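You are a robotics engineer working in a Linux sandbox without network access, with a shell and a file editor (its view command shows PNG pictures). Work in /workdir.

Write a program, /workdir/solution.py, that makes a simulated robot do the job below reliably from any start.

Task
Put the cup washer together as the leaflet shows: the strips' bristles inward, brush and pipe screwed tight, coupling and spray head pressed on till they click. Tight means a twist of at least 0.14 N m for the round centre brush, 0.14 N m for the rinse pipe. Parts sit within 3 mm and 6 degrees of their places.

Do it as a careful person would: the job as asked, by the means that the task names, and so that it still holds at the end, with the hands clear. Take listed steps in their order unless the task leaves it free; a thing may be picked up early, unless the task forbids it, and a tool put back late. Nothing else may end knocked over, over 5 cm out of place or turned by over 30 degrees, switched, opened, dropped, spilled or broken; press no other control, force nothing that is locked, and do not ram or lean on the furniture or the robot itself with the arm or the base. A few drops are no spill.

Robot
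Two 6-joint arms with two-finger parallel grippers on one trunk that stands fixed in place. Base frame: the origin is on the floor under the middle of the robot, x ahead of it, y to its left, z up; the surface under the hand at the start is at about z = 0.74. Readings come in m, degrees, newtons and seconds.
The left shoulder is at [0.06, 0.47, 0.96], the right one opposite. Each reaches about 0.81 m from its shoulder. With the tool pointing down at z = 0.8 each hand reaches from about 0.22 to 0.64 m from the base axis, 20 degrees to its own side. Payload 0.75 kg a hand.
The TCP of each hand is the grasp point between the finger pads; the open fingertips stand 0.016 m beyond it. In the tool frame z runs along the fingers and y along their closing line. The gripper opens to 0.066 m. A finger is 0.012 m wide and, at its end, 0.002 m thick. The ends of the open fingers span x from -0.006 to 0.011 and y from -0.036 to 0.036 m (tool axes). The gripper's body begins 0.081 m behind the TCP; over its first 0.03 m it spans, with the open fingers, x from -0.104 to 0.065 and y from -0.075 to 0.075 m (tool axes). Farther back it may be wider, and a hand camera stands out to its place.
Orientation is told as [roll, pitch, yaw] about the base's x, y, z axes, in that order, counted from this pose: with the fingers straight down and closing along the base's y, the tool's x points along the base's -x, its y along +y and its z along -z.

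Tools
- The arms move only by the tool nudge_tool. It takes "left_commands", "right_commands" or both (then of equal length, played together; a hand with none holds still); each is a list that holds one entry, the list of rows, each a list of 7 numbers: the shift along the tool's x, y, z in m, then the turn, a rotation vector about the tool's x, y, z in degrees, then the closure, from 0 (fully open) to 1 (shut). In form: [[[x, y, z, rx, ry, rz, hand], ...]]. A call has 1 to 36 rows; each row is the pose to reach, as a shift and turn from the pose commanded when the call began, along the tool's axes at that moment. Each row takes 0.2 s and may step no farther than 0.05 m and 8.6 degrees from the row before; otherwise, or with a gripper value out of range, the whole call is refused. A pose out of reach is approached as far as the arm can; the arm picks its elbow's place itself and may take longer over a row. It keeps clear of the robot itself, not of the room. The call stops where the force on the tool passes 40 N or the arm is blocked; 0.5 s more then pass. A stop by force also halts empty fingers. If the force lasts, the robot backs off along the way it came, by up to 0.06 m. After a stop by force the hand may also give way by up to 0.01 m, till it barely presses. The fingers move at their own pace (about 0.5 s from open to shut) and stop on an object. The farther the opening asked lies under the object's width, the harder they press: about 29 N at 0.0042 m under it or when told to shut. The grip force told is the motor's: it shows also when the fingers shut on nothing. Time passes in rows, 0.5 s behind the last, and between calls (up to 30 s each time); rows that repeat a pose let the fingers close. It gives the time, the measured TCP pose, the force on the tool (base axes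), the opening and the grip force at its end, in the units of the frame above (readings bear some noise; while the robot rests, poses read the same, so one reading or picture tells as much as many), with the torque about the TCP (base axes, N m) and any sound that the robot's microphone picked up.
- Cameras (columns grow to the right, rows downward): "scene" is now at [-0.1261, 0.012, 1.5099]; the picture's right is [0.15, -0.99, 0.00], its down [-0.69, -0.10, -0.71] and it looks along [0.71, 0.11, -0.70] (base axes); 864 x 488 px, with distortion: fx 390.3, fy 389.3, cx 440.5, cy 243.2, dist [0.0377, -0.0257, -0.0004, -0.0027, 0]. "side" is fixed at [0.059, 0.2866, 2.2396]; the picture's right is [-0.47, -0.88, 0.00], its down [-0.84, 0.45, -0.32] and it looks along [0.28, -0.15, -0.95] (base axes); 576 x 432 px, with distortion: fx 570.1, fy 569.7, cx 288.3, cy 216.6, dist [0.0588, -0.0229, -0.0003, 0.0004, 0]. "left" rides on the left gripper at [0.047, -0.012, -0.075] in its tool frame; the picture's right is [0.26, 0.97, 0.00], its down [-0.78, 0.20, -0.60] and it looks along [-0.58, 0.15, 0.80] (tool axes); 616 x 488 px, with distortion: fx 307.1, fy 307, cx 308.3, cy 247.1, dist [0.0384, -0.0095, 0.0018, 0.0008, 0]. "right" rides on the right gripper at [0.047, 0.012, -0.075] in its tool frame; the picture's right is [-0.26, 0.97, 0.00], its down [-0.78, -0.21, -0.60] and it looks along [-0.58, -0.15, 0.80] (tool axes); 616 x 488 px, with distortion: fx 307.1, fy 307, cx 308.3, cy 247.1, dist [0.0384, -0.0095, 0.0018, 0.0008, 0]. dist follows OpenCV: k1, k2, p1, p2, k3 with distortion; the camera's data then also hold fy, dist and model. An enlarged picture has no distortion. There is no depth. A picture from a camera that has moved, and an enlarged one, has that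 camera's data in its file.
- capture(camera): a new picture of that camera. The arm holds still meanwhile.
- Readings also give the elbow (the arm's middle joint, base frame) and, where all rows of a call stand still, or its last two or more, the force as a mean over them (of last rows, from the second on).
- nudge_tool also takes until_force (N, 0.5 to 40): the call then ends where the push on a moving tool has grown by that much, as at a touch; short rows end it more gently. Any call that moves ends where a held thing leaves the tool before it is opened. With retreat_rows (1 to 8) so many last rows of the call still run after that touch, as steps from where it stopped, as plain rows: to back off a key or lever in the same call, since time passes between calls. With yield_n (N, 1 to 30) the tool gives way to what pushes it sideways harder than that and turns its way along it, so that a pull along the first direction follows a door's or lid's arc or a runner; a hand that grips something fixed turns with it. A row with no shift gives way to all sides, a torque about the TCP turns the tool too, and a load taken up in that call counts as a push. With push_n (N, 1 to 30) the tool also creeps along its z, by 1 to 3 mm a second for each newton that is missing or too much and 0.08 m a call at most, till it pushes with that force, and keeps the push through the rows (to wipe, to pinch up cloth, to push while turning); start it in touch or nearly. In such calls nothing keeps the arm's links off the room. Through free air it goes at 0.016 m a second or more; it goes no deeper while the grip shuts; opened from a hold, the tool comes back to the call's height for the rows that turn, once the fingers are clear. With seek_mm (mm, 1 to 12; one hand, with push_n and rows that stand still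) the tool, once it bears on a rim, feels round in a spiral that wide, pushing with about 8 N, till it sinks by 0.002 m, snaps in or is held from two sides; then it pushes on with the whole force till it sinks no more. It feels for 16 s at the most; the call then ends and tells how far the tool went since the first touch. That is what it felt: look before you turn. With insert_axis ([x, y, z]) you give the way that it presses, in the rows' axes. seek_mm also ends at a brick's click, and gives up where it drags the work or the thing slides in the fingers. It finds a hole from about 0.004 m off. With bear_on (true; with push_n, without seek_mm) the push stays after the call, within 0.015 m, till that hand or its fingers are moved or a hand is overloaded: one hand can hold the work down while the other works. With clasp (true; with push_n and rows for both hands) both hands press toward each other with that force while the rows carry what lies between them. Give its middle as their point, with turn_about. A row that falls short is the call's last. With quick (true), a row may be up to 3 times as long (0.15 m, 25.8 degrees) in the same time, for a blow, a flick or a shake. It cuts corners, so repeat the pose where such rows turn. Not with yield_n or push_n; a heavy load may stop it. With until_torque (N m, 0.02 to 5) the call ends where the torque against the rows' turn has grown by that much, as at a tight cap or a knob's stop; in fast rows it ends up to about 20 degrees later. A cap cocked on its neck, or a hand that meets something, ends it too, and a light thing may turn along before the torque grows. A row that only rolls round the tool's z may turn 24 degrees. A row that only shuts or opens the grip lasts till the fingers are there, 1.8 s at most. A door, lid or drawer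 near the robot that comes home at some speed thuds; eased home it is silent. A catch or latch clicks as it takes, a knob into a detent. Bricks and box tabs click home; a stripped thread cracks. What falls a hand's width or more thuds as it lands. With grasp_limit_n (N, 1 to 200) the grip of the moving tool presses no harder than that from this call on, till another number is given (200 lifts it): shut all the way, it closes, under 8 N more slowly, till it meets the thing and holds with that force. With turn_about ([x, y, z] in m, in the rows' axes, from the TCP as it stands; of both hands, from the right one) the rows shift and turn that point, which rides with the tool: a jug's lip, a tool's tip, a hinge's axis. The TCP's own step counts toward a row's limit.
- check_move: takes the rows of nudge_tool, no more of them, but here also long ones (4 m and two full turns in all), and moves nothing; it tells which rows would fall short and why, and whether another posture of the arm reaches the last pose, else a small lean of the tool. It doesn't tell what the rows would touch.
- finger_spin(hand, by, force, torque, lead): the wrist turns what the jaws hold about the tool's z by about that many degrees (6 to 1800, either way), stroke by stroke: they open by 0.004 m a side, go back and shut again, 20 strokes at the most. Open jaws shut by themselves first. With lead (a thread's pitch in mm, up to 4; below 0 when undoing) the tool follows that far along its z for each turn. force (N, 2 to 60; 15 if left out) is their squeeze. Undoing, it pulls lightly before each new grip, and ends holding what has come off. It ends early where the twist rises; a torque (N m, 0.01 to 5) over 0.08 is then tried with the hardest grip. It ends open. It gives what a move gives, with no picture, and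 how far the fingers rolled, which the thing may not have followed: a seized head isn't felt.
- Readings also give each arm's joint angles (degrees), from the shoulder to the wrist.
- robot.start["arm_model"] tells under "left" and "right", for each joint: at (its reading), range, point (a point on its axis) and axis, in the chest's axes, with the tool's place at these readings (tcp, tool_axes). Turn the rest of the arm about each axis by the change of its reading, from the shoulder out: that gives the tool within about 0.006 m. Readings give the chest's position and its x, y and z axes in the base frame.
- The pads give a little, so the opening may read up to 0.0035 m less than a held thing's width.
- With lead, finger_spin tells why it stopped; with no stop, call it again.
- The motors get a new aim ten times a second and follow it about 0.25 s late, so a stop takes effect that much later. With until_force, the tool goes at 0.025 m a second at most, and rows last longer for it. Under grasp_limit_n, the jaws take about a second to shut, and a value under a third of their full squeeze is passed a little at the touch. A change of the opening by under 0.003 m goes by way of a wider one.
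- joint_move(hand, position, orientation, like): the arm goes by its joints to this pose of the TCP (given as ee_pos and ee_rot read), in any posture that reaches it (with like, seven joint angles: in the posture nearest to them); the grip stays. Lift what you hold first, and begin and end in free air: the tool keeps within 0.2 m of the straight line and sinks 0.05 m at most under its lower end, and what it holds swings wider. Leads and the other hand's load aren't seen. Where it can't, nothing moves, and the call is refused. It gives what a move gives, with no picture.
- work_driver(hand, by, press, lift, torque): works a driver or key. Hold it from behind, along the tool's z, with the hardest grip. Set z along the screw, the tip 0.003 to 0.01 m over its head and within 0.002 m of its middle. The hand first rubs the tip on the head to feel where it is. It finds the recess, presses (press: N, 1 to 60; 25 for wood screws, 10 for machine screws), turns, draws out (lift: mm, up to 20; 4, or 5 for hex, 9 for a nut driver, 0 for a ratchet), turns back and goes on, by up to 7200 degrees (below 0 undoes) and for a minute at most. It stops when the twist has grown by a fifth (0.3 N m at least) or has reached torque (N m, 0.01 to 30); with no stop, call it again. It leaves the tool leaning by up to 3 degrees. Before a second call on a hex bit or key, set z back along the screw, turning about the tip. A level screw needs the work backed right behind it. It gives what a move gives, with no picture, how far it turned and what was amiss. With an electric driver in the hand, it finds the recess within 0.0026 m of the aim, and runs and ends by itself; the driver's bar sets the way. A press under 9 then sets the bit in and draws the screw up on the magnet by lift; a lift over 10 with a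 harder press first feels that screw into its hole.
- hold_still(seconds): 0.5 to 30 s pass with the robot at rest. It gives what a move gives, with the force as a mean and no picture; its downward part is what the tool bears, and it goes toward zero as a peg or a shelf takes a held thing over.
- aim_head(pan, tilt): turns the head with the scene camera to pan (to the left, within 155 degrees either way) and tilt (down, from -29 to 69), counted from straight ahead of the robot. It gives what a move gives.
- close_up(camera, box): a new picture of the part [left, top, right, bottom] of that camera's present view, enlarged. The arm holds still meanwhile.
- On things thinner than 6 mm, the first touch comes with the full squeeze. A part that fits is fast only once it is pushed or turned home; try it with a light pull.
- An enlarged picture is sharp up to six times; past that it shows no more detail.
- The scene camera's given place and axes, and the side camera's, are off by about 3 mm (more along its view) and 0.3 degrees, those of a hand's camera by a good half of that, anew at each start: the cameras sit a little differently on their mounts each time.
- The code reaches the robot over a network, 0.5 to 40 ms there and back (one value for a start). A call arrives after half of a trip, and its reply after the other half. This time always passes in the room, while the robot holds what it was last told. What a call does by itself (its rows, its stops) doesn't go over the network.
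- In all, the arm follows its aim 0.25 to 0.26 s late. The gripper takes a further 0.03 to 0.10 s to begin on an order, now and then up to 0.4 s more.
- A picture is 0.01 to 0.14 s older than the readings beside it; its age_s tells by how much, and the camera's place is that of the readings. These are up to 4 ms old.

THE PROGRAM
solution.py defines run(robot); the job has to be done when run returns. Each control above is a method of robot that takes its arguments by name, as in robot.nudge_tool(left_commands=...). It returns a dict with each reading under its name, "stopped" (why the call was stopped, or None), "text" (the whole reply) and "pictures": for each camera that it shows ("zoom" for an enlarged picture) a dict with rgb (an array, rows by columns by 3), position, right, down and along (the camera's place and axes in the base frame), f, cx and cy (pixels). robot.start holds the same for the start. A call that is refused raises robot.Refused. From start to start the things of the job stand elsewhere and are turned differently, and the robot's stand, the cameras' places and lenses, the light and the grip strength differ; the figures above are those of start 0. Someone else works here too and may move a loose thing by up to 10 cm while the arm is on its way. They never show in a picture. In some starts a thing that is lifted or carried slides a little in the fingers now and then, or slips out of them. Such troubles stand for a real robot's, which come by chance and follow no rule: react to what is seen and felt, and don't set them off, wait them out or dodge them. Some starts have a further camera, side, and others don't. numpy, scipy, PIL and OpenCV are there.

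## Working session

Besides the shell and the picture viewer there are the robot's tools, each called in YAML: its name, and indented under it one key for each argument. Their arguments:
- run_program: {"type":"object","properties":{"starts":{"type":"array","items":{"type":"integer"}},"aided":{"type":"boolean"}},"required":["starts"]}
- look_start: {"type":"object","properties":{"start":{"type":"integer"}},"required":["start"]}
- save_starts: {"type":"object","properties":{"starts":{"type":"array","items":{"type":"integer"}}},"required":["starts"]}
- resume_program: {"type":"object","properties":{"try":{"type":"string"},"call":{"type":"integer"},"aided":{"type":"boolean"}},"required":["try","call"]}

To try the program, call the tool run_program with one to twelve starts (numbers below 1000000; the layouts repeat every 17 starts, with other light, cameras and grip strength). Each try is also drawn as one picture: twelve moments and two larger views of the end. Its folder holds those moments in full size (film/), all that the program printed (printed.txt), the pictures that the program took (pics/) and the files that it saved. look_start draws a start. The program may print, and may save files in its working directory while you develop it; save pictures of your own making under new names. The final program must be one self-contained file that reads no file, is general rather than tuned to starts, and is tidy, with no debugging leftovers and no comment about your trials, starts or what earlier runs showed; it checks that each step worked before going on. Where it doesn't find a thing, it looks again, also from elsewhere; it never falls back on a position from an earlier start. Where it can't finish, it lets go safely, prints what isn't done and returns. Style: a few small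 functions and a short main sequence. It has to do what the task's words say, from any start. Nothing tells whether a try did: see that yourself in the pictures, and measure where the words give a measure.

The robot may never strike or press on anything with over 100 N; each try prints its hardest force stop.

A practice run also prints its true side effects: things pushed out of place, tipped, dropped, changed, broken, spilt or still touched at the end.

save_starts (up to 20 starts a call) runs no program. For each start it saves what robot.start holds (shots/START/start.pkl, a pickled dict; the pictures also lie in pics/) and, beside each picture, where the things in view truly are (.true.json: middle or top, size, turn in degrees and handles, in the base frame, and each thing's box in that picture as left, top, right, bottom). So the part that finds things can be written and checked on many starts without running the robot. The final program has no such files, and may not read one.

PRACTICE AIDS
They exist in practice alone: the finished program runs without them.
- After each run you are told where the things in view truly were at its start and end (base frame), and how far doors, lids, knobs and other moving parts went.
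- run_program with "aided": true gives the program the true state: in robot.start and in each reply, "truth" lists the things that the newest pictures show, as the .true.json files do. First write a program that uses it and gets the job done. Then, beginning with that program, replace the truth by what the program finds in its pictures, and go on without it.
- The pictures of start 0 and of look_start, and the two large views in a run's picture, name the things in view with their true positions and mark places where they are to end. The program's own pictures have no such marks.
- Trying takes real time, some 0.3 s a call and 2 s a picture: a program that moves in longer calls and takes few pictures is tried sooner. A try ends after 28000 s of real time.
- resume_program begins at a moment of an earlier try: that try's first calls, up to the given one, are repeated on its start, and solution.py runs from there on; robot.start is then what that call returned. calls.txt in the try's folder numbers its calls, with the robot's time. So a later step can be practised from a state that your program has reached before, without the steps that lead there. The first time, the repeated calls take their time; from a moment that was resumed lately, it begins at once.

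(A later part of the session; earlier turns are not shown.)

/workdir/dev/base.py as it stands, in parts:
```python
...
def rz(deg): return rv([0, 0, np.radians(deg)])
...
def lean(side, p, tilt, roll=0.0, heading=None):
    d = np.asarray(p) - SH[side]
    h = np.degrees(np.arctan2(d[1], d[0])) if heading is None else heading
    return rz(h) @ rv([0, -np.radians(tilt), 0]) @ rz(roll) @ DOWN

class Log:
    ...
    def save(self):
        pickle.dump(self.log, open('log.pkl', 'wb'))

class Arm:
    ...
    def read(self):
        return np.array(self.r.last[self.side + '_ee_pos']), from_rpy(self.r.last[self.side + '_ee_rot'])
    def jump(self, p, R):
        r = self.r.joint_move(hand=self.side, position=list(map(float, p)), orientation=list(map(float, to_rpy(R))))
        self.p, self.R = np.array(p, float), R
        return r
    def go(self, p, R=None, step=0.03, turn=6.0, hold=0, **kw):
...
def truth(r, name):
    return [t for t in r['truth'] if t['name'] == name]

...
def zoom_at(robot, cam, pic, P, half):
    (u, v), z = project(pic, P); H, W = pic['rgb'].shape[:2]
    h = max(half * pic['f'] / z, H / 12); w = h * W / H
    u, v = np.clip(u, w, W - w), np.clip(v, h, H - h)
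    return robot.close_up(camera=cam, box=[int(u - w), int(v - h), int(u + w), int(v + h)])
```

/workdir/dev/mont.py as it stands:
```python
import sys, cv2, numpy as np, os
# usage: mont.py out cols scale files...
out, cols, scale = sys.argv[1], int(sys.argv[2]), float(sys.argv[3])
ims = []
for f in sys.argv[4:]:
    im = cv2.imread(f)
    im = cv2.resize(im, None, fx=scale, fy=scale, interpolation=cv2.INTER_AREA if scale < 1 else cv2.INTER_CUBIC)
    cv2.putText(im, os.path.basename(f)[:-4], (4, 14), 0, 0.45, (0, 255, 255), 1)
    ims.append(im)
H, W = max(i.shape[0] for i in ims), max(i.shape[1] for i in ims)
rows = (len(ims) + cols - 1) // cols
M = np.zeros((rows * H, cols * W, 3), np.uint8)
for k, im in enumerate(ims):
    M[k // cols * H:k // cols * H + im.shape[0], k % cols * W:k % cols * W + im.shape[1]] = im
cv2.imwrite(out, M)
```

View /workdir/view/a.png

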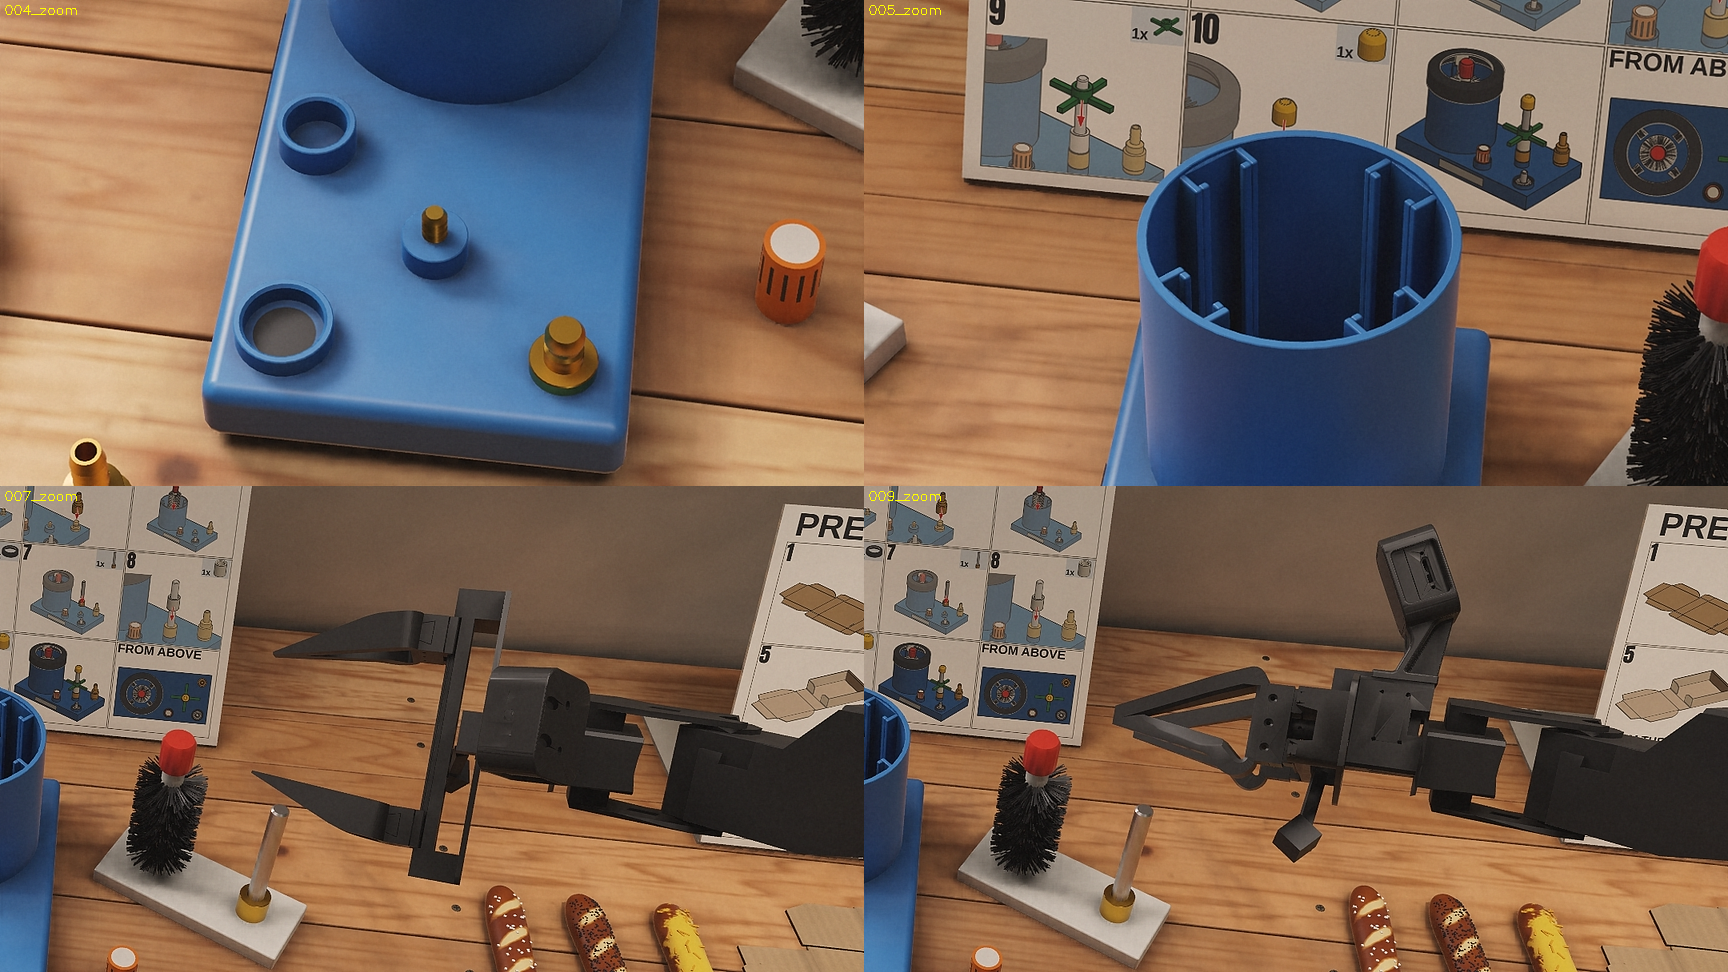

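View /workdir/view/b.png

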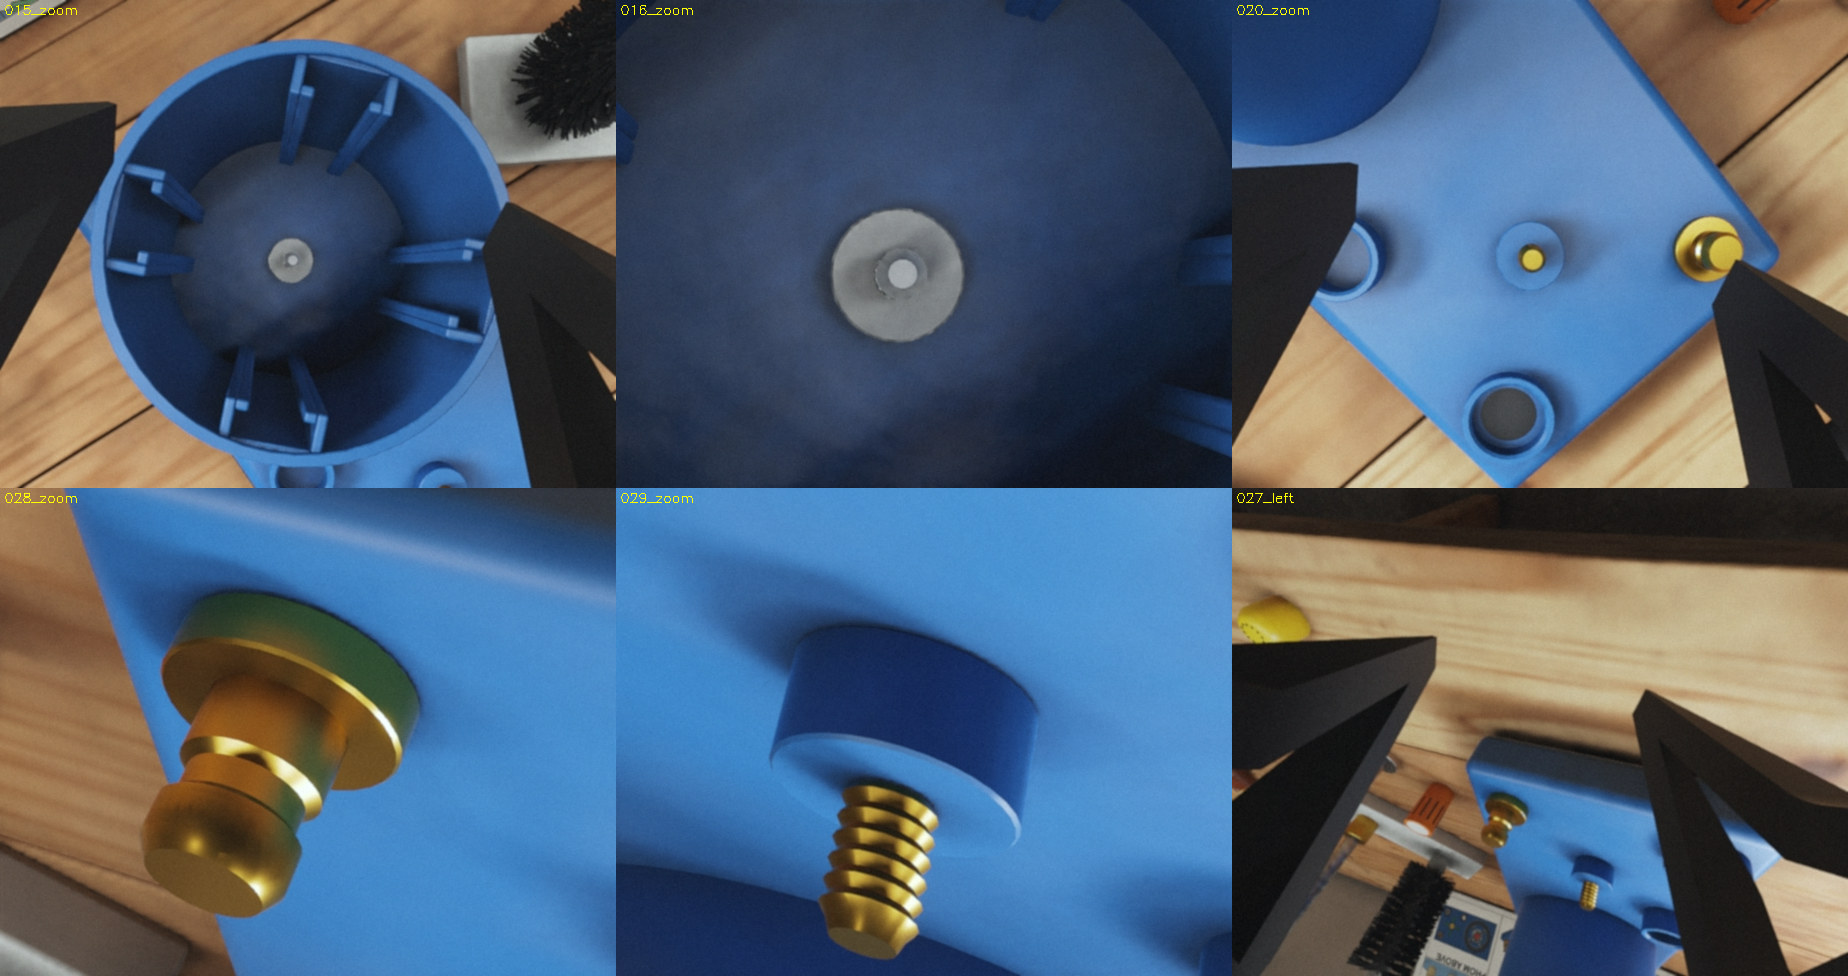

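```bash
cd /workdir
cat > dev/util.py <<'EOF'
import json, pickle, glob, os, sys
import numpy as np, cv2
def load(path):
    p = json.load(open(path[:-4] + '.json'))
    for k in ('position', 'right', 'down', 'along'): p[k] = np.array(p[k])
    p['rgb'] = cv2.imread(path)[:, :, ::-1].copy()
    return p
def unproj(p, u, v, z):
    d = p['right'] * (u - p['cx']) / p['f'] + p['down'] * (v - p['cy']) / p['f'] + p['along']
    t = (z - p['position'][2]) / d[2]
    return p['position'] + t * d, t / p['f']
EOF
cat > /tmp/a.py <<'EOF'
import sys; sys.path.insert(0,'/workdir/dev')
from util import *; from base import rz
c=np.array([0.483,0.097,0]); R=rz(-178)
def show(p,name,u,v,z,w=0):
    P,s=unproj(p,u,v,z); print(name, np.round(R.T@(P-c)*1e3-[0,0,740],1), 'mm/px',round(s*1e3,3),'w',round(w*s*1e3,1))
p=load('runs/005_start0/pics/004_zoom.png')
for z in (0.764,0.768,0.772):
    print(z)
    show(p,'corner L',203,392,z); show(p,'corner R',630,432,z)
    show(p,'cage base',317,143,z,78); show(p,'sieve base',283,338,z,98); show(p,'boss base',435,253,z,66); show(p,'nipple base',563,367,z,70);show(p,'pot base near',470,103,z)
for z in (0.778,0.782):
    show(p,'cage top',317,122,z,78); show(p,'sieve top',283,323,z,98); show(p,'boss top',435,233,z,66);
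for z in (0.794,0.798):
    show(p,'stud top',434,212,z,26); show(p,'nipple top',566,330,z,41)
p=load('runs/005_start0/pics/005_zoom.png')
show(p,'rim',1300-864,239,0.894,323)
for u,v in [(1241,149),(1254,160),(1183,179),(1197,188),(1379,160),(1367,172),(1426,196),(1410,204)]: show(p,'rib',u-864,v,0.893)
EOF
python3 /tmp/a.py
```

```text
0.764
corner L [142.3 -79.1  24. ] mm/px 0.375 w 0.0
corner R [141.4  80.7  24. ] mm/px 0.369 w 0.0
cage base [ 19.7 -54.7  24. ] mm/px 0.411 w 32.1
sieve base [115.2 -53.2  24. ] mm/px 0.382 w 37.4
boss base [69.2 -0.1 24. ] mm/px 0.394 w 26.0
nipple base [116.1  54.   24. ] mm/px 0.378 w 26.5
pot base near [-8.6  5.6 24. ] mm/px 0.418 w 0.0
0.768
corner L [144.8 -78.4  28. ] mm/px 0.373 w 0.0
corner R [143.9  80.6  28. ] mm/px 0.367 w 0.0
cage base [ 22.9 -54.   28. ] mm/px 0.409 w 31.9
sieve base [117.9 -52.6  28. ] mm/px 0.38 w 37.2
boss base [72.1  0.3 28. ] mm/px 0.392 w 25.9
nipple base [118.7  54.1  28. ] mm/px 0.376 w 26.3
pot base near [-5.3  6.  28. ] mm/px 0.416 w 0.0
0.772
corner L [147.3 -77.6  32. ] mm/px 0.371 w 0.0
corner R [146.4  80.5  32. ] mm/px 0.365 w 0.0
cage base [ 26.1 -53.4  32. ] mm/px 0.407 w 31.7
sieve base [120.6 -52.   32. ] mm/px 0.378 w 37.0
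boss base [75.   0.6 32. ] mm/px 0.39 w 25.7
nipple base [121.4  54.1  32. ] mm/px 0.374 w 26.2
pot base near [-1.9  6.3 32. ] mm/px 0.413 w 0.0
cage top [ 20.1 -54.1  38. ] mm/px 0.407 w 31.7
sieve top [117.9 -52.1  38. ] mm/px 0.377 w 36.9
boss top [69.9  0.  38. ] mm/px 0.39 w 25.7
cage top [ 23.3 -53.4  42. ] mm/px 0.405 w 31.6
sieve top [120.6 -51.5  42. ] mm/px 0.375 w 36.7
boss top [72.9  0.4 42. ] mm/px 0.388 w 25.6
stud top [71.9 -0.1 54. ] mm/px 0.384 w 10.0
nipple top [120.   54.3  54. ] mm/px 0.368 w 15.1
stud top [75.   0.2 58. ] mm/px 0.382 w 9.9
nipple top [122.7  54.4  58. ] mm/px 0.366 w 15.0
rim [-59.3   2.1 154. ] mm/px 0.39 w 126.1
rib [-111.7  -27.5  153. ] mm/px 0.408 w 0.0
rib [-105.5  -21.4  153. ] mm/px 0.405 w 0.0
rib [-90.6 -48.4 153. ] mm/px 0.402 w 0.0
rib [-85.8 -42.1 153. ] mm/px 0.4 w 0.0
rib [-111.2   29.   153. ] mm/px 0.405 w 0.0
rib [-103.2   24.7  153. ] mm/px 0.403 w 0.0
rib [-91.3  49.3 153. ] mm/px 0.399 w 0.0
rib [-85.8  43.3 153. ] mm/px 0.397 w 0.0
```

```bash
cd /workdir; cat > dev/10_geometry.py <<'EOF'
"""Assemble the cup washer as its leaflet shows."""
import itertools

import cv2
import numpy as np
from scipy.spatial.transform import Rotation

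MM = 0.001
TABLE = 0.74
UP = np.array([0.0, 0.0, 1.0])


# ---------------------------------------------------------------- poses (4 x 4 matrices)

def turn(x=0.0, y=0.0, z=0.0):
    """The pose that turns by this rotation vector, in degrees."""
    pose = np.eye(4)
    pose[:3, :3] = cv2.Rodrigues(np.radians([x, y, z]))[0]
    return pose


def shift(x=0.0, y=0.0, z=0.0):
    pose = np.eye(4)
    pose[:3, 3] = x, y, z
    return pose


def inv(pose):
    out = np.eye(4)
    out[:3, :3] = pose[:3, :3].T
    out[:3, 3] = -out[:3, :3] @ pose[:3, 3]
    return out


def apply(pose, points):
    return np.asarray(points) @ pose[:3, :3].T + pose[:3, 3]


def rotvec(pose):
    return Rotation.from_matrix(pose[:3, :3]).as_rotvec(degrees=True)


def twist(step, pivot):
    """The motion that turns by step[3:] degrees about pivot and shifts by step[:3]."""
    return shift(*(pivot + step[:3])) @ turn(*step[3:]) @ shift(*-pivot)


def gap(start, end):
    """Shift and turn, in base axes, that lead from one pose to another."""
    return np.r_[end[:3, 3] - start[:3, 3], rotvec(end @ inv(start))]


def bearing(vector):
    return np.degrees(np.arctan2(vector[1], vector[0]))


def wrap(angle, period=360.0):
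    return (angle + period / 2) % period - period / 2


def norm(vector):
    return np.linalg.norm(vector, axis=-1)


def unit(vector):
    return vector / (norm(vector)[..., None] + 1e-12)


EOF
cat > dev/20_fit.py <<'EOF'
# ---------------------------------------------------------------- fitting shapes to pictures

class Shape:
    """Edges and solids of a thing in its own frame. The builders take millimetres."""

    def __init__(self):
        self.samples = np.zeros((0, 7))
        self.tubes, self.boxes = [], []

    def _add(self, points, tangents, radius):
        for r in {radius, -radius}:
            rows = np.c_[points * MM, tangents, np.full(len(points), r * MM)]
            self.samples = np.vstack([self.samples, rows])
        return self

    def circle(self, r, z, at=(0, 0), fillet=0.0):
        a = np.linspace(0, 2 * np.pi, int(24 + 1.5 * r), endpoint=False)
        points = np.c_[at[0] + r * np.cos(a), at[1] + r * np.sin(a), z + 0 * a]
        return self._add(points, np.c_[-np.sin(a), np.cos(a), 0 * a], fillet)

    def line(self, start, end, radius=0.0):
        """A straight edge; with a radius, the two outlines of a rod."""
        way = np.subtract(end, start, dtype=float)
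        count = int(2 + 2 * np.sqrt(norm(way)))
        points = start + np.outer((np.arange(count) + 0.5) / count, way)
        return self._add(points, np.tile(unit(way), (count, 1)), radius)

    def tube(self, r, low, high, at=(0, 0), bore=0.0, outline=True):
        self.tubes.append(np.array([*at, r, bore, low, high]) * MM)
        return self.line((*at, low + 1), (*at, high - 1), r) if outline else self

    def box(self, low, high, yaw=0.0):
        self.boxes.append((turn(z=-yaw)[:3, :3], np.array(low) * MM, np.array(high) * MM))
        return self

    def outline(self, eye):
        """Points and tangents of all edges as they would be seen from eye."""
        points, tangents, radius = self.samples[:, :3], self.samples[:, 3:6], self.samples[:, 6:]
        across = unit(np.cross(tangents, eye - points))
        toward = np.cross(across, tangents)
        sine = radius / np.maximum(np.abs(((eye - points) * toward).sum(1)), 2 * np.abs(radius[:, 0]) + 1e-6)[:, None]
        return points + radius * (across * np.sqrt(1 - sine ** 2) + toward * sine), tangents

    def hides(self, points, eye, slack=1.2 * MM):
        """Which points lie behind the solids, seen from eye."""
        way = unit(eye - points) + 1e-9
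        depth = np.zeros(len(points))
        for x, y, r, bore, low, high in self.tubes:
            ends = np.sort((np.array([low, high]) - points[:, 2:]) / way[:, 2:], 1).clip(0)
            offset, flat = points[:, :2] - (x, y), (way[:, :2] ** 2).sum(1)
            middle = -(offset * way[:, :2]).sum(1) / flat
            for radius, sign in ((r - 0.2 * MM, 1), (bore and bore + 0.2 * MM, -1)):
                half = np.sqrt(np.maximum(middle ** 2 - ((offset ** 2).sum(1) - radius ** 2) / flat, 0))
                depth += sign * (np.minimum(ends[:, 1], middle + half) - np.maximum(ends[:, 0], middle - half)).clip(0)
        for axes, low, high in self.boxes:
            ends = (np.array([low, high])[:, None] - points @ axes.T) / (way @ axes.T)
            depth += (ends.max(0).min(1) - ends.min(0).max(1).clip(0)).clip(0)
        return depth > slack


class View:
    """A picture without distortion and the pose of its camera (x right, y down, z along)."""

    def __init__(self, picture):
        self.f, self.centre = picture["f"], np.array([picture["cx"], picture["cy"]])
        self.rgb = np.ascontiguousarray(picture["rgb"], np.uint8)
        if picture.get("dist") is not None:
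            lens = np.array([[self.f, 0, self.centre[0]], [0, self.f, self.centre[1]], [0, 0, 1]])
            bent = lens.copy()
            bent[1, 1] = picture.get("fy", self.f)
            self.rgb = cv2.undistort(self.rgb, bent, np.array(picture["dist"], float), None, lens)
        self.size = np.array(self.rgb.shape[1::-1])
        self.pose = shift(*picture["position"])
        self.pose[:3, :3] = Rotation.from_matrix(np.c_[picture["right"], picture["down"], picture["along"]]).as_matrix()
        self.mask = np.zeros(self.rgb.shape[:2], np.uint8)
        self._blurred = {}

    def project(self, points):
        local = apply(inv(self.pose), points)
        return self.f * local[..., :2] / np.maximum(local[..., 2:], 1e-3) + self.centre

    def rays(self, pixels):
        flat = (np.asarray(pixels, float) - self.centre) / self.f
        return np.concatenate([flat, np.ones_like(flat[..., :1])], -1) @ self.pose[:3, :3].T

    def on_plane(self, pixels, z):
        rays, eye = self.rays(pixels), self.pose[:3, 3]
        return eye + rays * (z - eye[2]) / np.minimum(rays[..., 2:], -1e-3)

    def shows(self, pixels, margin=5):
        inside = ((pixels > margin) & (pixels < self.size - 1 - margin)).all(-1)
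        spots = np.clip(pixels, 0, self.size - 1).astype(int)
        return inside & (self.mask[spots[..., 1], spots[..., 0]] == 0)

    def colours(self, pixels, blur=0.7):
        if blur not in self._blurred:
            self._blurred[blur] = cv2.GaussianBlur(self.rgb.astype(np.float32), (0, 0), blur)
        return cv2.remap(self._blurred[blur], pixels.astype(np.float32), None, cv2.INTER_LINEAR,
                         borderMode=cv2.BORDER_REPLICATE)

    def contrast(self, pixels, normals, blur):
        """How sharply the colour changes across the normals, between 0 and 1."""
        reach = normals * max(blur, 0.8)
        a, b = self.colours(pixels + reach, blur), self.colours(pixels - reach, blur)
        step = norm(a - b) / np.sqrt(norm(a + b) + 60)
        return step / (step + 1.0)


def visible_edges(shape, pose, view, others=()):
    """Places, pixels and picture normals of the shape's edges that the view shows."""
    eye = view.pose[:3, 3]
    points, tangents = shape.outline(apply(inv(pose), eye))
    points, tangents = apply(pose, points), tangents @ pose[:3, :3].T
    pixels = view.project(points)
    keep = np.flatnonzero(view.shows(pixels))
    for body, place in ((shape, pose), *others):
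        keep = keep[~body.hides(apply(inv(place), points[keep]), apply(inv(place), eye))]
    along = unit(view.project(points[keep] + tangents[keep] * 1e-4) - pixels[keep])
    return points[keep], pixels[keep], along[:, ::-1] * (1, -1), keep


def edge_offsets(view, pixels, normals, spread):
    """How far along its normal each edge is found in the picture, and with what weight."""
    blur = float(np.clip(round(spread / 3), 0.7, 2))
    steps = np.arange(-2.5 * spread - 1.5, 2.5 * spread + 1.6, blur * 0.7)
    rows = pixels[:, None] + steps[:, None] * normals[:, None]
    side = normals[:, None, ::-1] * (1.5, -1.5) * blur
    power = sum(view.contrast(rows + k * side, normals[:, None], blur) for k in (-1, 0, 1)) / 3
    before, here, after = power[:, :-2], power[:, 1:-1], power[:, 2:]
    peaks = steps[1:-1] + (steps[1] - steps[0]) * (after - before) / (2 * np.maximum(2 * here - before - after, 1e-6))
    weight = ((here > before) & (here >= after)) * here ** 3 * np.exp(-0.5 * (peaks / spread) ** 2)
    total = weight.sum(1)
    return (weight * peaks).sum(1) / (total + 1e-9), total / (total + 0.015)


def fit(shape, pose, views, sigma, pivot=None, others=(), spreads=(6, 4, 3, 2, 1.5, 1, 1), prior=None):
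    """Move the shape till its edges lie on those in the views.

    sigma tells how far (m, degrees; base axes, about pivot) the truth may be from prior.
    Returns the pose and the share of the visible edges that were found.
    """
    prior = pose if prior is None else prior
    pivot = prior[:3, 3] if pivot is None else pivot
    moved = pose @ inv(prior)
    state = np.r_[apply(moved, pivot) - pivot, rotvec(moved)]
    stiffness = np.diag(1 / np.maximum(sigma, 1e-7) ** 2)
    share = 0.0
    for spread in spreads:
        matrix, pull, found, count = stiffness.copy(), -stiffness @ state, 0.0, 0
        for view in views:
            points, pixels, normals, _ = visible_edges(shape, pose, view, others)
            if len(points) == 0:
                continue
            offsets, weight = edge_offsets(view, pixels, normals, spread)
            local = apply(inv(view.pose), points)
            slope = np.c_[normals, -(normals * local[:, :2]).sum(1) / local[:, 2]] * view.f / local[:, 2:]
            slope = slope @ view.pose[:3, :3].T
            jacobian = np.c_[slope, np.radians(np.cross(points - pivot - state[:3], slope))]
            found, count = found + (weight * (np.abs(offsets) < 1.2)).sum(), count + len(points)
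            weight = weight / (1 + (offsets / spread) ** 2) / (spread ** 2 * (1 + len(points) / 60))
            matrix += jacobian.T @ (jacobian * weight[:, None])
            pull += jacobian.T @ (offsets * weight)
        state = state + np.linalg.solve(matrix, pull)
        pose, share = twist(state, pivot) @ prior, found / max(count, 40)
    return pose, share


def best_shifts(shape, pose, view, reach, others=(), count=3):
    """The shifts in the picture, up to reach pixels, at which the shape's edges match best."""
    _, pixels, normals, _ = visible_edges(shape, pose, view, others)
    if len(pixels) < 10:
        return []
    pick = np.linspace(0, len(pixels) - 1, min(len(pixels), 300)).astype(int)
    steps = np.arange(-reach, reach + 1, 2.0)
    grid = np.stack(np.meshgrid(steps, steps), -1).reshape(-1, 2)
    spots = pixels[pick] + grid[:, None]
    across = view.contrast(spots, normals[pick][None], 1.5)
    along = view.contrast(spots, normals[pick][None, :, ::-1] * (1, -1), 1.5)
    score = ((across - 0.7 * along) * view.shows(spots)).mean(1)
    shifts = []
    for _ in range(count):
        shifts.append(grid[score.argmax()])
        score[norm(grid - shifts[-1]) < 7] = -1
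    return shifts


EOF
cat > dev/calib_washer.py <<'EOF'
import sys; sys.path.insert(0,'/workdir/dev')
from util import *
exec(open('dev/10_geometry.py').read()); exec(open('dev/20_fit.py').read())
D=dict(top=32,bot=6,hx=148,hy=80,fil=4,potx=-64,potr=63,poti=58.5,rim=154,cx=22,cy=-54,cr=16,ci=13,cz=43,sx=120,sy=-52,sr=18.5,si=16,sz=40,
 bx=72,br=13,bz=44,stz=58,str_=3.5,nx=120,ny=54,nr=13,nz=38,ntr=5.5,ntz=58,ribi=13,ribo=15.5,lipo=44.5,lipi=47,lipy=9.5,back=56,ribz=153,hubr=13,hubz=40,hubtz=54,floor=36)
def washer(d):
    globals().update(d); s=Shape(); n0=[]; 
    def tag(n): n0.append((n,len(s.samples)))
    X,Y=hx-fil,hy-fil
    for z in (top-fil,bot+fil):
        for a,b in (((-X,-Y),(X,-Y)),((X,-Y),(X,Y)),((X,Y),(-X,Y)),((-X,Y),(-X,-Y))): s.line((*a,z),(*b,z),fil)
    s.box((-hx+1.3,-hy+1.3,bot+1.3),(hx-1.3,hy-1.3,top-1.3))
    p=(potx,0); s.tube(potr,top,rim,p,poti).circle(potr,rim,p).circle(poti,rim,p).circle(potr,top,p)
    for at,r,i,z in (((cx,cy),cr,ci,cz),((sx,sy),sr,si,sz)):
        s.tube(r,top,z,at,i).circle(r,z,at).circle(i,z,at).circle(r,top,at)
    at=(bx,0); s.tube(br,top,bz,at).circle(br,bz,at).circle(br,top,at).tube(4.6,bz,stz-2,at).circle(str_,stz,at)
    at=(nx,ny); s.tube(nr,top,nz,at).circle(nr,nz,at).circle(nr,top,at).tube(7.3,nz,ntz-3,at).circle(ntr,ntz,at)
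    s.circle(hubr,hubz,p).circle(2.7,hubtz,p)
    for k in range(4):
        T=shift(potx*MM,0,0)@turn(z=45+90*k); f=lambda x,y,z: apply(T,np.array([x,y,z])*MM)/MM
        for g in (1,-1):
            s.line(f(lipi,g*ribi,ribz),f(back,g*ribi,ribz)).line(f(lipo,g*ribo,ribz),f(back,g*ribo,ribz)).line(f(lipo,g*lipy,ribz),f(lipo,g*ribo,ribz))
    return s
def draw(view,items,name,scale=1):
    im=cv2.resize(view.rgb[:,:,::-1],None,fx=scale,fy=scale,interpolation=cv2.INTER_CUBIC)
    for sh,pose in items:
        _,px,_,_=visible_edges(sh,pose,view,[i for i in items if i[0] is not sh])
        for u,v in (px+0.5)*scale-0.5: cv2.circle(im,(int(u*16),int(v*16)),12,(0,0,255),-1,cv2.LINE_AA,4)
    cv2.imwrite(name,im)
def maskdark(v):
    g=cv2.GaussianBlur(v.rgb,(0,0),2).astype(int); m=((g.max(2)<75)&(g[...,2]-g[...,0]<8)).astype(np.uint8)
    v.mask=cv2.dilate(cv2.morphologyEx(m,cv2.MORPH_OPEN,np.ones((7,7))),np.ones((11,11)))
def lock(sh,W,v,reach=44):
    best=None
    for roll in (-3,0,3):
        base=v.pose@turn(z=roll)@inv(v.pose)@W
        for du,dv in best_shifts(sh,base,v,reach,count=2):
            p=v.pose@turn(-np.degrees(dv/v.f),np.degrees(du/v.f),0)@inv(v.pose)@base
            p,q=fit(sh,p,[v],np.r_[[.01]*3,[4]*3],pivot=v.pose[:3,3],prior=W,spreads=(8,8,6,6,4,4,3,3,2,2,1.5,1))
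            if best is None or q>best[1]: best=(p,q)
    return best
if __name__=='__main__':
    W=shift(0.483,0.097,0.74)@turn(z=-178)
    files=['runs/005_start0/pics/%s.png'%n for n in ('003_zoom','004_zoom','005_zoom','014_left','019_left','023_left','027_left','034_left')]+['runs/003_start0/pics/%03d_left.png'%n for n in (5,62,64,67,69,71,73,76)]
    views=[View(load(f)) for f in files]; sh=washer(D); poses=[]
    for v,f in zip(views,files):
        if 'left' in f: maskdark(v)
        p,q=lock(sh,W,v); poses.append(p); print(f[-12:],round(q,2),np.round(gap(v.pose,W@inv(p)@v.pose)*[1e3,1e3,1e3,1,1,1],1))
    keys=[k for k in D if k not in('hx','floor','rim','hy')]
    for it,spread in enumerate((4,4,4,3,3,3,2,2,2,1.5,1.5,1.5,1,1,1)):
        sh=washer(D); n=len(keys); N=n+6*len(views); H=np.eye(N)*1e-3; H[:n,:n]=np.eye(n)*.5; b=np.zeros(N)
        pert=[]
        for k in keys:
            s2=washer({**D,k:D[k]+1e-4}); 
            if len(s2.samples)!=len(sh.samples): s2=washer({**D,k:D[k]-1e-4}); pert.append((s2,-1e-4))
            else: pert.append((s2,1e-4))
        for i,(v,p) in enumerate(zip(views,poses)):
            pts,px,nr_,keep=visible_edges(sh,p,v); off,w=edge_offsets(v,px,nr_,spread); w=w/(1+(off/spread)**2)/spread**2
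            J=np.zeros((len(px),N)); eye=apply(inv(p),v.pose[:3,3])
            for j,(s2,e) in enumerate(pert):
                if len(s2.samples)==len(sh.samples): J[:,j]=((v.project(apply(p,s2.outline(eye)[0][keep]))-px)*nr_).sum(1)/e
            for j in range(6):
                e=np.eye(6)[j]*(1e-6 if j<3 else 1e-3); J[:,n+6*i+j]=((v.project(apply(twist(e,p[:3,3]),pts))-px)*nr_).sum(1)/1e-3
            H+=J.T@(J*w[:,None]); b+=J.T@(off*w)
        x=np.linalg.solve(H,b)
        for j,k in enumerate(keys): D[k]+=x[j]
        poses=[twist(x[n+6*i:n+6*i+6]*[1e-3,1e-3,1e-3,1,1,1],p[:3,3])@p for i,p in enumerate(poses)]
    print({k:round(float(x),1) for k,x in D.items()}); sh=washer(D)
    for i,(v,f) in enumerate(zip(views,files)):
        p,q=fit(sh,poses[i],[v],np.r_[[.01]*3,[4]*3],pivot=v.pose[:3,3],prior=W); print(f[-12:],round(q,2),np.round(gap(v.pose,W@inv(p)@v.pose)*[1e3,1e3,1e3,1,1,1],1)); draw(v,[(sh,p)],f'view/w{i}.png')
EOF
time python3 dev/calib_washer.py; python3 dev/mont.py view/a.png 3 1 view/w{1,3,4,6,10,12}.png
```

```text
003_zoom.png 0.71 [ 2.9 -3.3  0.1 -0.  -0.   0.4]
004_zoom.png 0.58 [-2.2 -8.1  0.8  0.4 -0.2  0.3]
005_zoom.png 0.68 [ 9.3 -0.8 -3.7  0.   0.1  0.2]
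014_left.png 0.6 [-2.4  2.  -4.  -1.6  0.8  1.8]
019_left.png 0.54 [-0.8  2.  -1.2 -1.8  0.8  2.4]
023_left.png 0.51 [ 0.6 -2.3  2.2 -1.8  1.5  2.3]
027_left.png 0.65 [-0.3 -3.   2.2 -2.1  1.6  2.6]
034_left.png 0.49 [ 2.6  0.4 -4.  -3.2  1.3  1. ]
005_left.png 0.66 [ 1.2 -1.9  1.  -1.7  1.3  1.9]
062_left.png 0.6 [ 1.8 -1.1  1.7 -1.8  1.5  2.1]
064_left.png 0.5 [ 2.9 -1.5  2.  -1.6  1.8  2.3]
067_left.png 0.65 [ 1.7 -1.7 -0.5 -1.7  1.2  2. ]
069_left.png 0.64 [-0.8  1.9 -5.  -2.  -0.1  1.1]
071_left.png 0.68 [-0.4 -2.6 -1.5 -2.   0.9  2.1]
073_left.png 0.6 [-1.  -4.2 -0.8 -1.5  0.6  2. ]
076_left.png 0.57 [ 3.4 -7.3  2.  -0.5  1.7  1.5]
{'top': 32.6, 'bot': 5.8, 'hx': 148.0, 'hy': 80.0, 'fil': 3.3, 'potx': -68.2, 'potr': 64.6, 'poti': 60.4, 'rim': 154.0, 'cx': 26.7, 'cy': -54.0, 'cr': 14.1, 'ci': 13.9, 'cz': 45.8, 'sx': 119.1, 'sy': -51.3, 'sr': 17.3, 'si': 17.2, 'sz': 40.9, 'bx': 73.5, 'br': 12.6, 'bz': 44.2, 'stz': 59.1, 'str_': 3.6, 'nx': 120.0, 'ny': 54.7, 'nr': 12.8, 'nz': 38.9, 'ntr': 6.2, 'ntz': 57.5, 'ribi': 13.9, 'ribo': 16.2, 'lipo': 47.0, 'lipi': 47.0, 'lipy': 9.5, 'back': 56.0, 'ribz': 151.9, 'hubr': 11.1, 'hubz': 39.5, 'hubtz': 55.2, 'floor': 36.0}
003_zoom.png 0.85 [-3.5 -7.8  9.5  0.2  0.   0.5]
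004_zoom.png 0.73 [ -2.6 -10.6   2.3   0.4  -0.2   0.5]
005_zoom.png 0.88 [-4.9 -6.7  6.4  0.2 -0.2  0.4]
014_left.png 0.8 [ 3.3  4.1  1.  -2.1  1.2  1.8]
019_left.png 0.8 [ 0.8  1.1  1.3 -1.6  1.1  2.5]
023_left.png 0.68 [-0.2 -2.3  1.2 -2.   1.1  2.5]
027_left.png 0.73 [-1.7 -4.5  2.2 -1.9  1.3  2.9]
034_left.png 0.52 [ 2.2  1.3  0.3 -2.2  1.6  2.4]
005_left.png 0.83 [-1.3 -0.7  1.5 -2.1  0.9  2. ]
062_left.png 0.82 [ 0.3 -1.6  1.3 -1.9  1.   2.2]
064_left.png 0.71 [ 1.  -1.1  1.3 -1.9  1.2  2.4]
067_left.png 0.84 [ 0.1 -1.3  1.  -1.8  0.8  2. ]
069_left.png 0.82 [ 0.7  0.1  1.3 -1.9  0.7  1.8]
071_left.png 0.79 [ 0.4 -0.6 -0.1 -2.2  0.6  2.1]
073_left.png 0.77 [-1.3 -0.8 -0.4 -2.2  0.6  2.2]
076_left.png 0.75 [-2.1  0.1 -1.7 -2.2  0.8  2. ]
real	0m29.871s
user	0m35.616s
sys	0m1.654s
```

View /workdir/view/a.png

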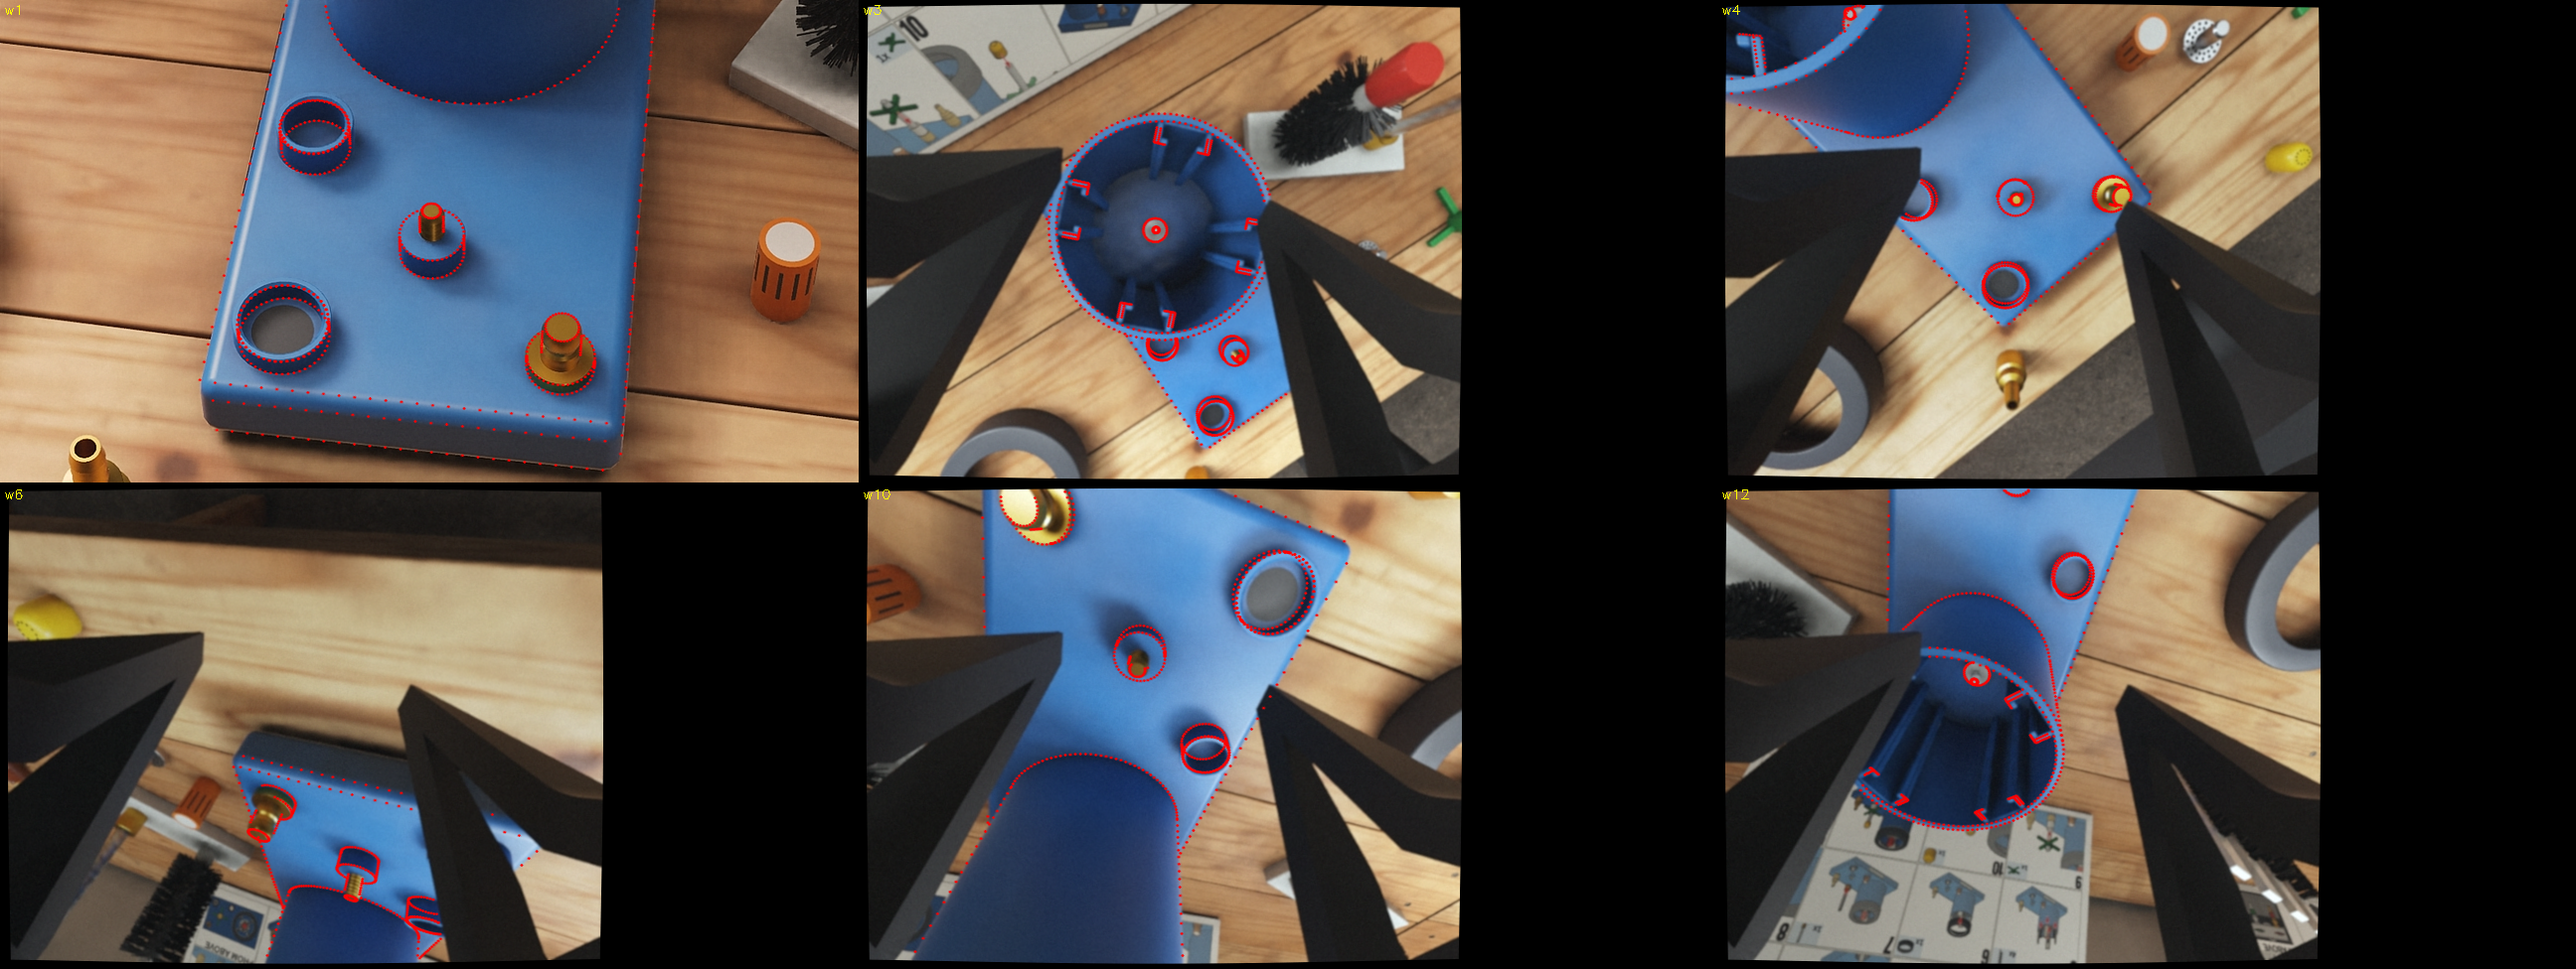

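```bash
cd /workdir
cat > dev/30_kin.py <<'EOF'
# ---------------------------------------------------------------- the arms' kinematics

SHOULDER = {"left": np.array([0.06, 0.47, 0.96]), "right": np.array([0.06, -0.47, 0.96])}
UPPER, FORE, HAND, CRANK = 0.3059, 0.3, 0.1997, 11.31
DOWN = turn(y=180)
LOWEST, HIGHEST = np.array([-170, -95, 20, -170, -100, -170]), np.array([170, 67, 165, 170, 122, 170])


def chain(side, q):
    """The frames after each of the six joints, and that of the TCP."""
    links = (shift(*SHOULDER[side]) @ turn(z=q[0]), turn(y=q[1] + CRANK), shift(z=UPPER) @ turn(y=q[2] - CRANK),
             turn(z=q[3]), shift(z=FORE) @ turn(y=q[4]), turn(z=q[5]), shift(z=HAND))
    return list(itertools.accumulate(links, np.matmul))


def forward(side, q):
    return chain(side, q)[-1]


def inverse(side, pose):
    """Joint angles (degrees, elbow up) for a TCP pose; a pose too far gives a straight elbow."""
    wrist = pose[:3, 3] - HAND * pose[:3, 2] - SHOULDER[side]
    far = min(norm(wrist), UPPER + FORE - 1e-6)
    inner = np.degrees(np.arccos(np.clip((UPPER ** 2 + far ** 2 - FORE ** 2) / (2 * UPPER * far), -1, 1)))
    bend = np.degrees(np.arccos(np.clip((far ** 2 - UPPER ** 2 - FORE ** 2) / (2 * UPPER * FORE), -1, 1)))
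    q = [bearing(wrist), bearing([wrist[2], norm(wrist[:2])]) - inner - CRANK, bend + CRANK]
    rest = (turn(z=q[0]) @ turn(y=q[1] + q[2]))[:3, :3].T @ pose[:3, :3]
    return np.array(q + [bearing(rest[:2, 2]), np.degrees(np.arccos(np.clip(rest[2, 2], -1, 1))),
                         bearing([-rest[2, 0], rest[2, 1]])])


def jacobian(side, q):
    """Shift (m) and turn (rad) of the TCP for a radian of each joint."""
    *frames, tcp = chain(side, q)
    axes = np.array([frame[:3, k] for frame, k in zip(frames, (2, 1, 1, 2, 1, 2))])
    return np.c_[np.cross(axes, tcp[:3, 3] - np.array(frames)[:, :3, 3]), axes].T


def pose_read(reply, side):
    pose = shift(*reply[side + "_ee_pos"])
    pose[:3, :3] = Rotation.from_euler("xyz", reply[side + "_ee_rot"], degrees=True).as_matrix()
    return pose @ DOWN


EOF
cat > dev/e3.py <<'EOF'
def run(robot):
    robot = Log(robot)
    rng = np.random.default_rng(int(robot.start['left_ee_pos'][0] * 1e4))
    try:
        arms = {s: Arm(robot, s) for s in ('left', 'right')}
        w = truth(robot.start, 'blue cup washer')[0]
        c = np.array([*w['centre'][:2], 0.78])
        def park(s):
            p = [0.28, 0.55 * (1 if s == 'left' else -1), 1.05]; arms[s].jump(p, lean(s, p, 0))
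        park('left'); park('right')
        robot.aim_head(pan=0, tilt=50)
        sc = robot.capture(camera='scene')['pictures']['scene']
        for y in (0.3, 0, -0.3): zoom_at(robot, 'scene', sc, [0.46, y, 0.78], 0.2)
        for s, a in arms.items():
            first = True
            for k in range(6):
                for _ in range(3000):
                    p = np.array([rng.uniform(0.28, 0.6), rng.uniform(-0.3, 0.3), rng.uniform(0.96, 1.03)])
                    R = lean(s, p, rng.uniform(0, 45), rng.uniform(-130, 130))
                    T = np.eye(4); T[:3, :3] = R; T[:3, 3] = p; q = inverse(s, T)
                    cam = p + R @ [0.047, 0, -0.075]; look = R @ [-0.58, 0.15 if s == 'left' else -0.15, 0.8]
                    if q[2] > 35 and q[4] > 25 and look @ (c - cam) / np.linalg.norm(c - cam) > 0.94 and (first or np.linalg.norm(Rot.from_matrix(R @ a.R.T).as_rotvec(degrees=True)) < 120 and abs(q[5] - q0[5]) < 130): break
                else: continue
                q0 = q
                if first: a.jump(p, R); first = False; a.go(p, R, hold=2)
                else: a.go(p, R, hold=3, turn=8)
                robot.capture(camera=s)
                for j in range(2):
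                    dq = rng.choice([-1, 1], 6) * np.array([1.5, 1.5, 3, 3, 3, 3])
                    T = forward(s, q + dq); a.go(T[:3, 3], T[:3, :3], hold=3)
                if k % 2: robot.capture(camera=s)
            park(s)
    finally:
        robot.save()
EOF
cat dev/10_geometry.py dev/30_kin.py > /tmp/k.py; sed 's/\bDOWN\b/DOWN3/g' dev/base.py | cat /tmp/k.py - dev/e3.py > solution.py
python3 - <<'EOF'
import pickle
exec(open('/tmp/k.py').read())
s=pickle.load(open('/workdir/shots/0/start.pkl','rb'))
for side in ('left','right'):
    T=pose_read(s,side); q=inverse(side,T); print(q.round(2), s['arm_model'][side]['at'], np.abs(forward(side,q)-T).max())
EOF
```

```text
[45.28  2.38 97.93  0.   81.25 45.07] [-45.27, 2.43, 0.0, 97.85, -0.07, 81.3, -45.14] 2.3505503099485736e-16
[5.151e+01 1.464e+01 8.106e+01 6.000e-02 8.550e+01 5.140e+01] [51.5, 14.69, 0.0, 80.97, 0.09, 85.51, 51.32] 3.3306690738754696e-16
```

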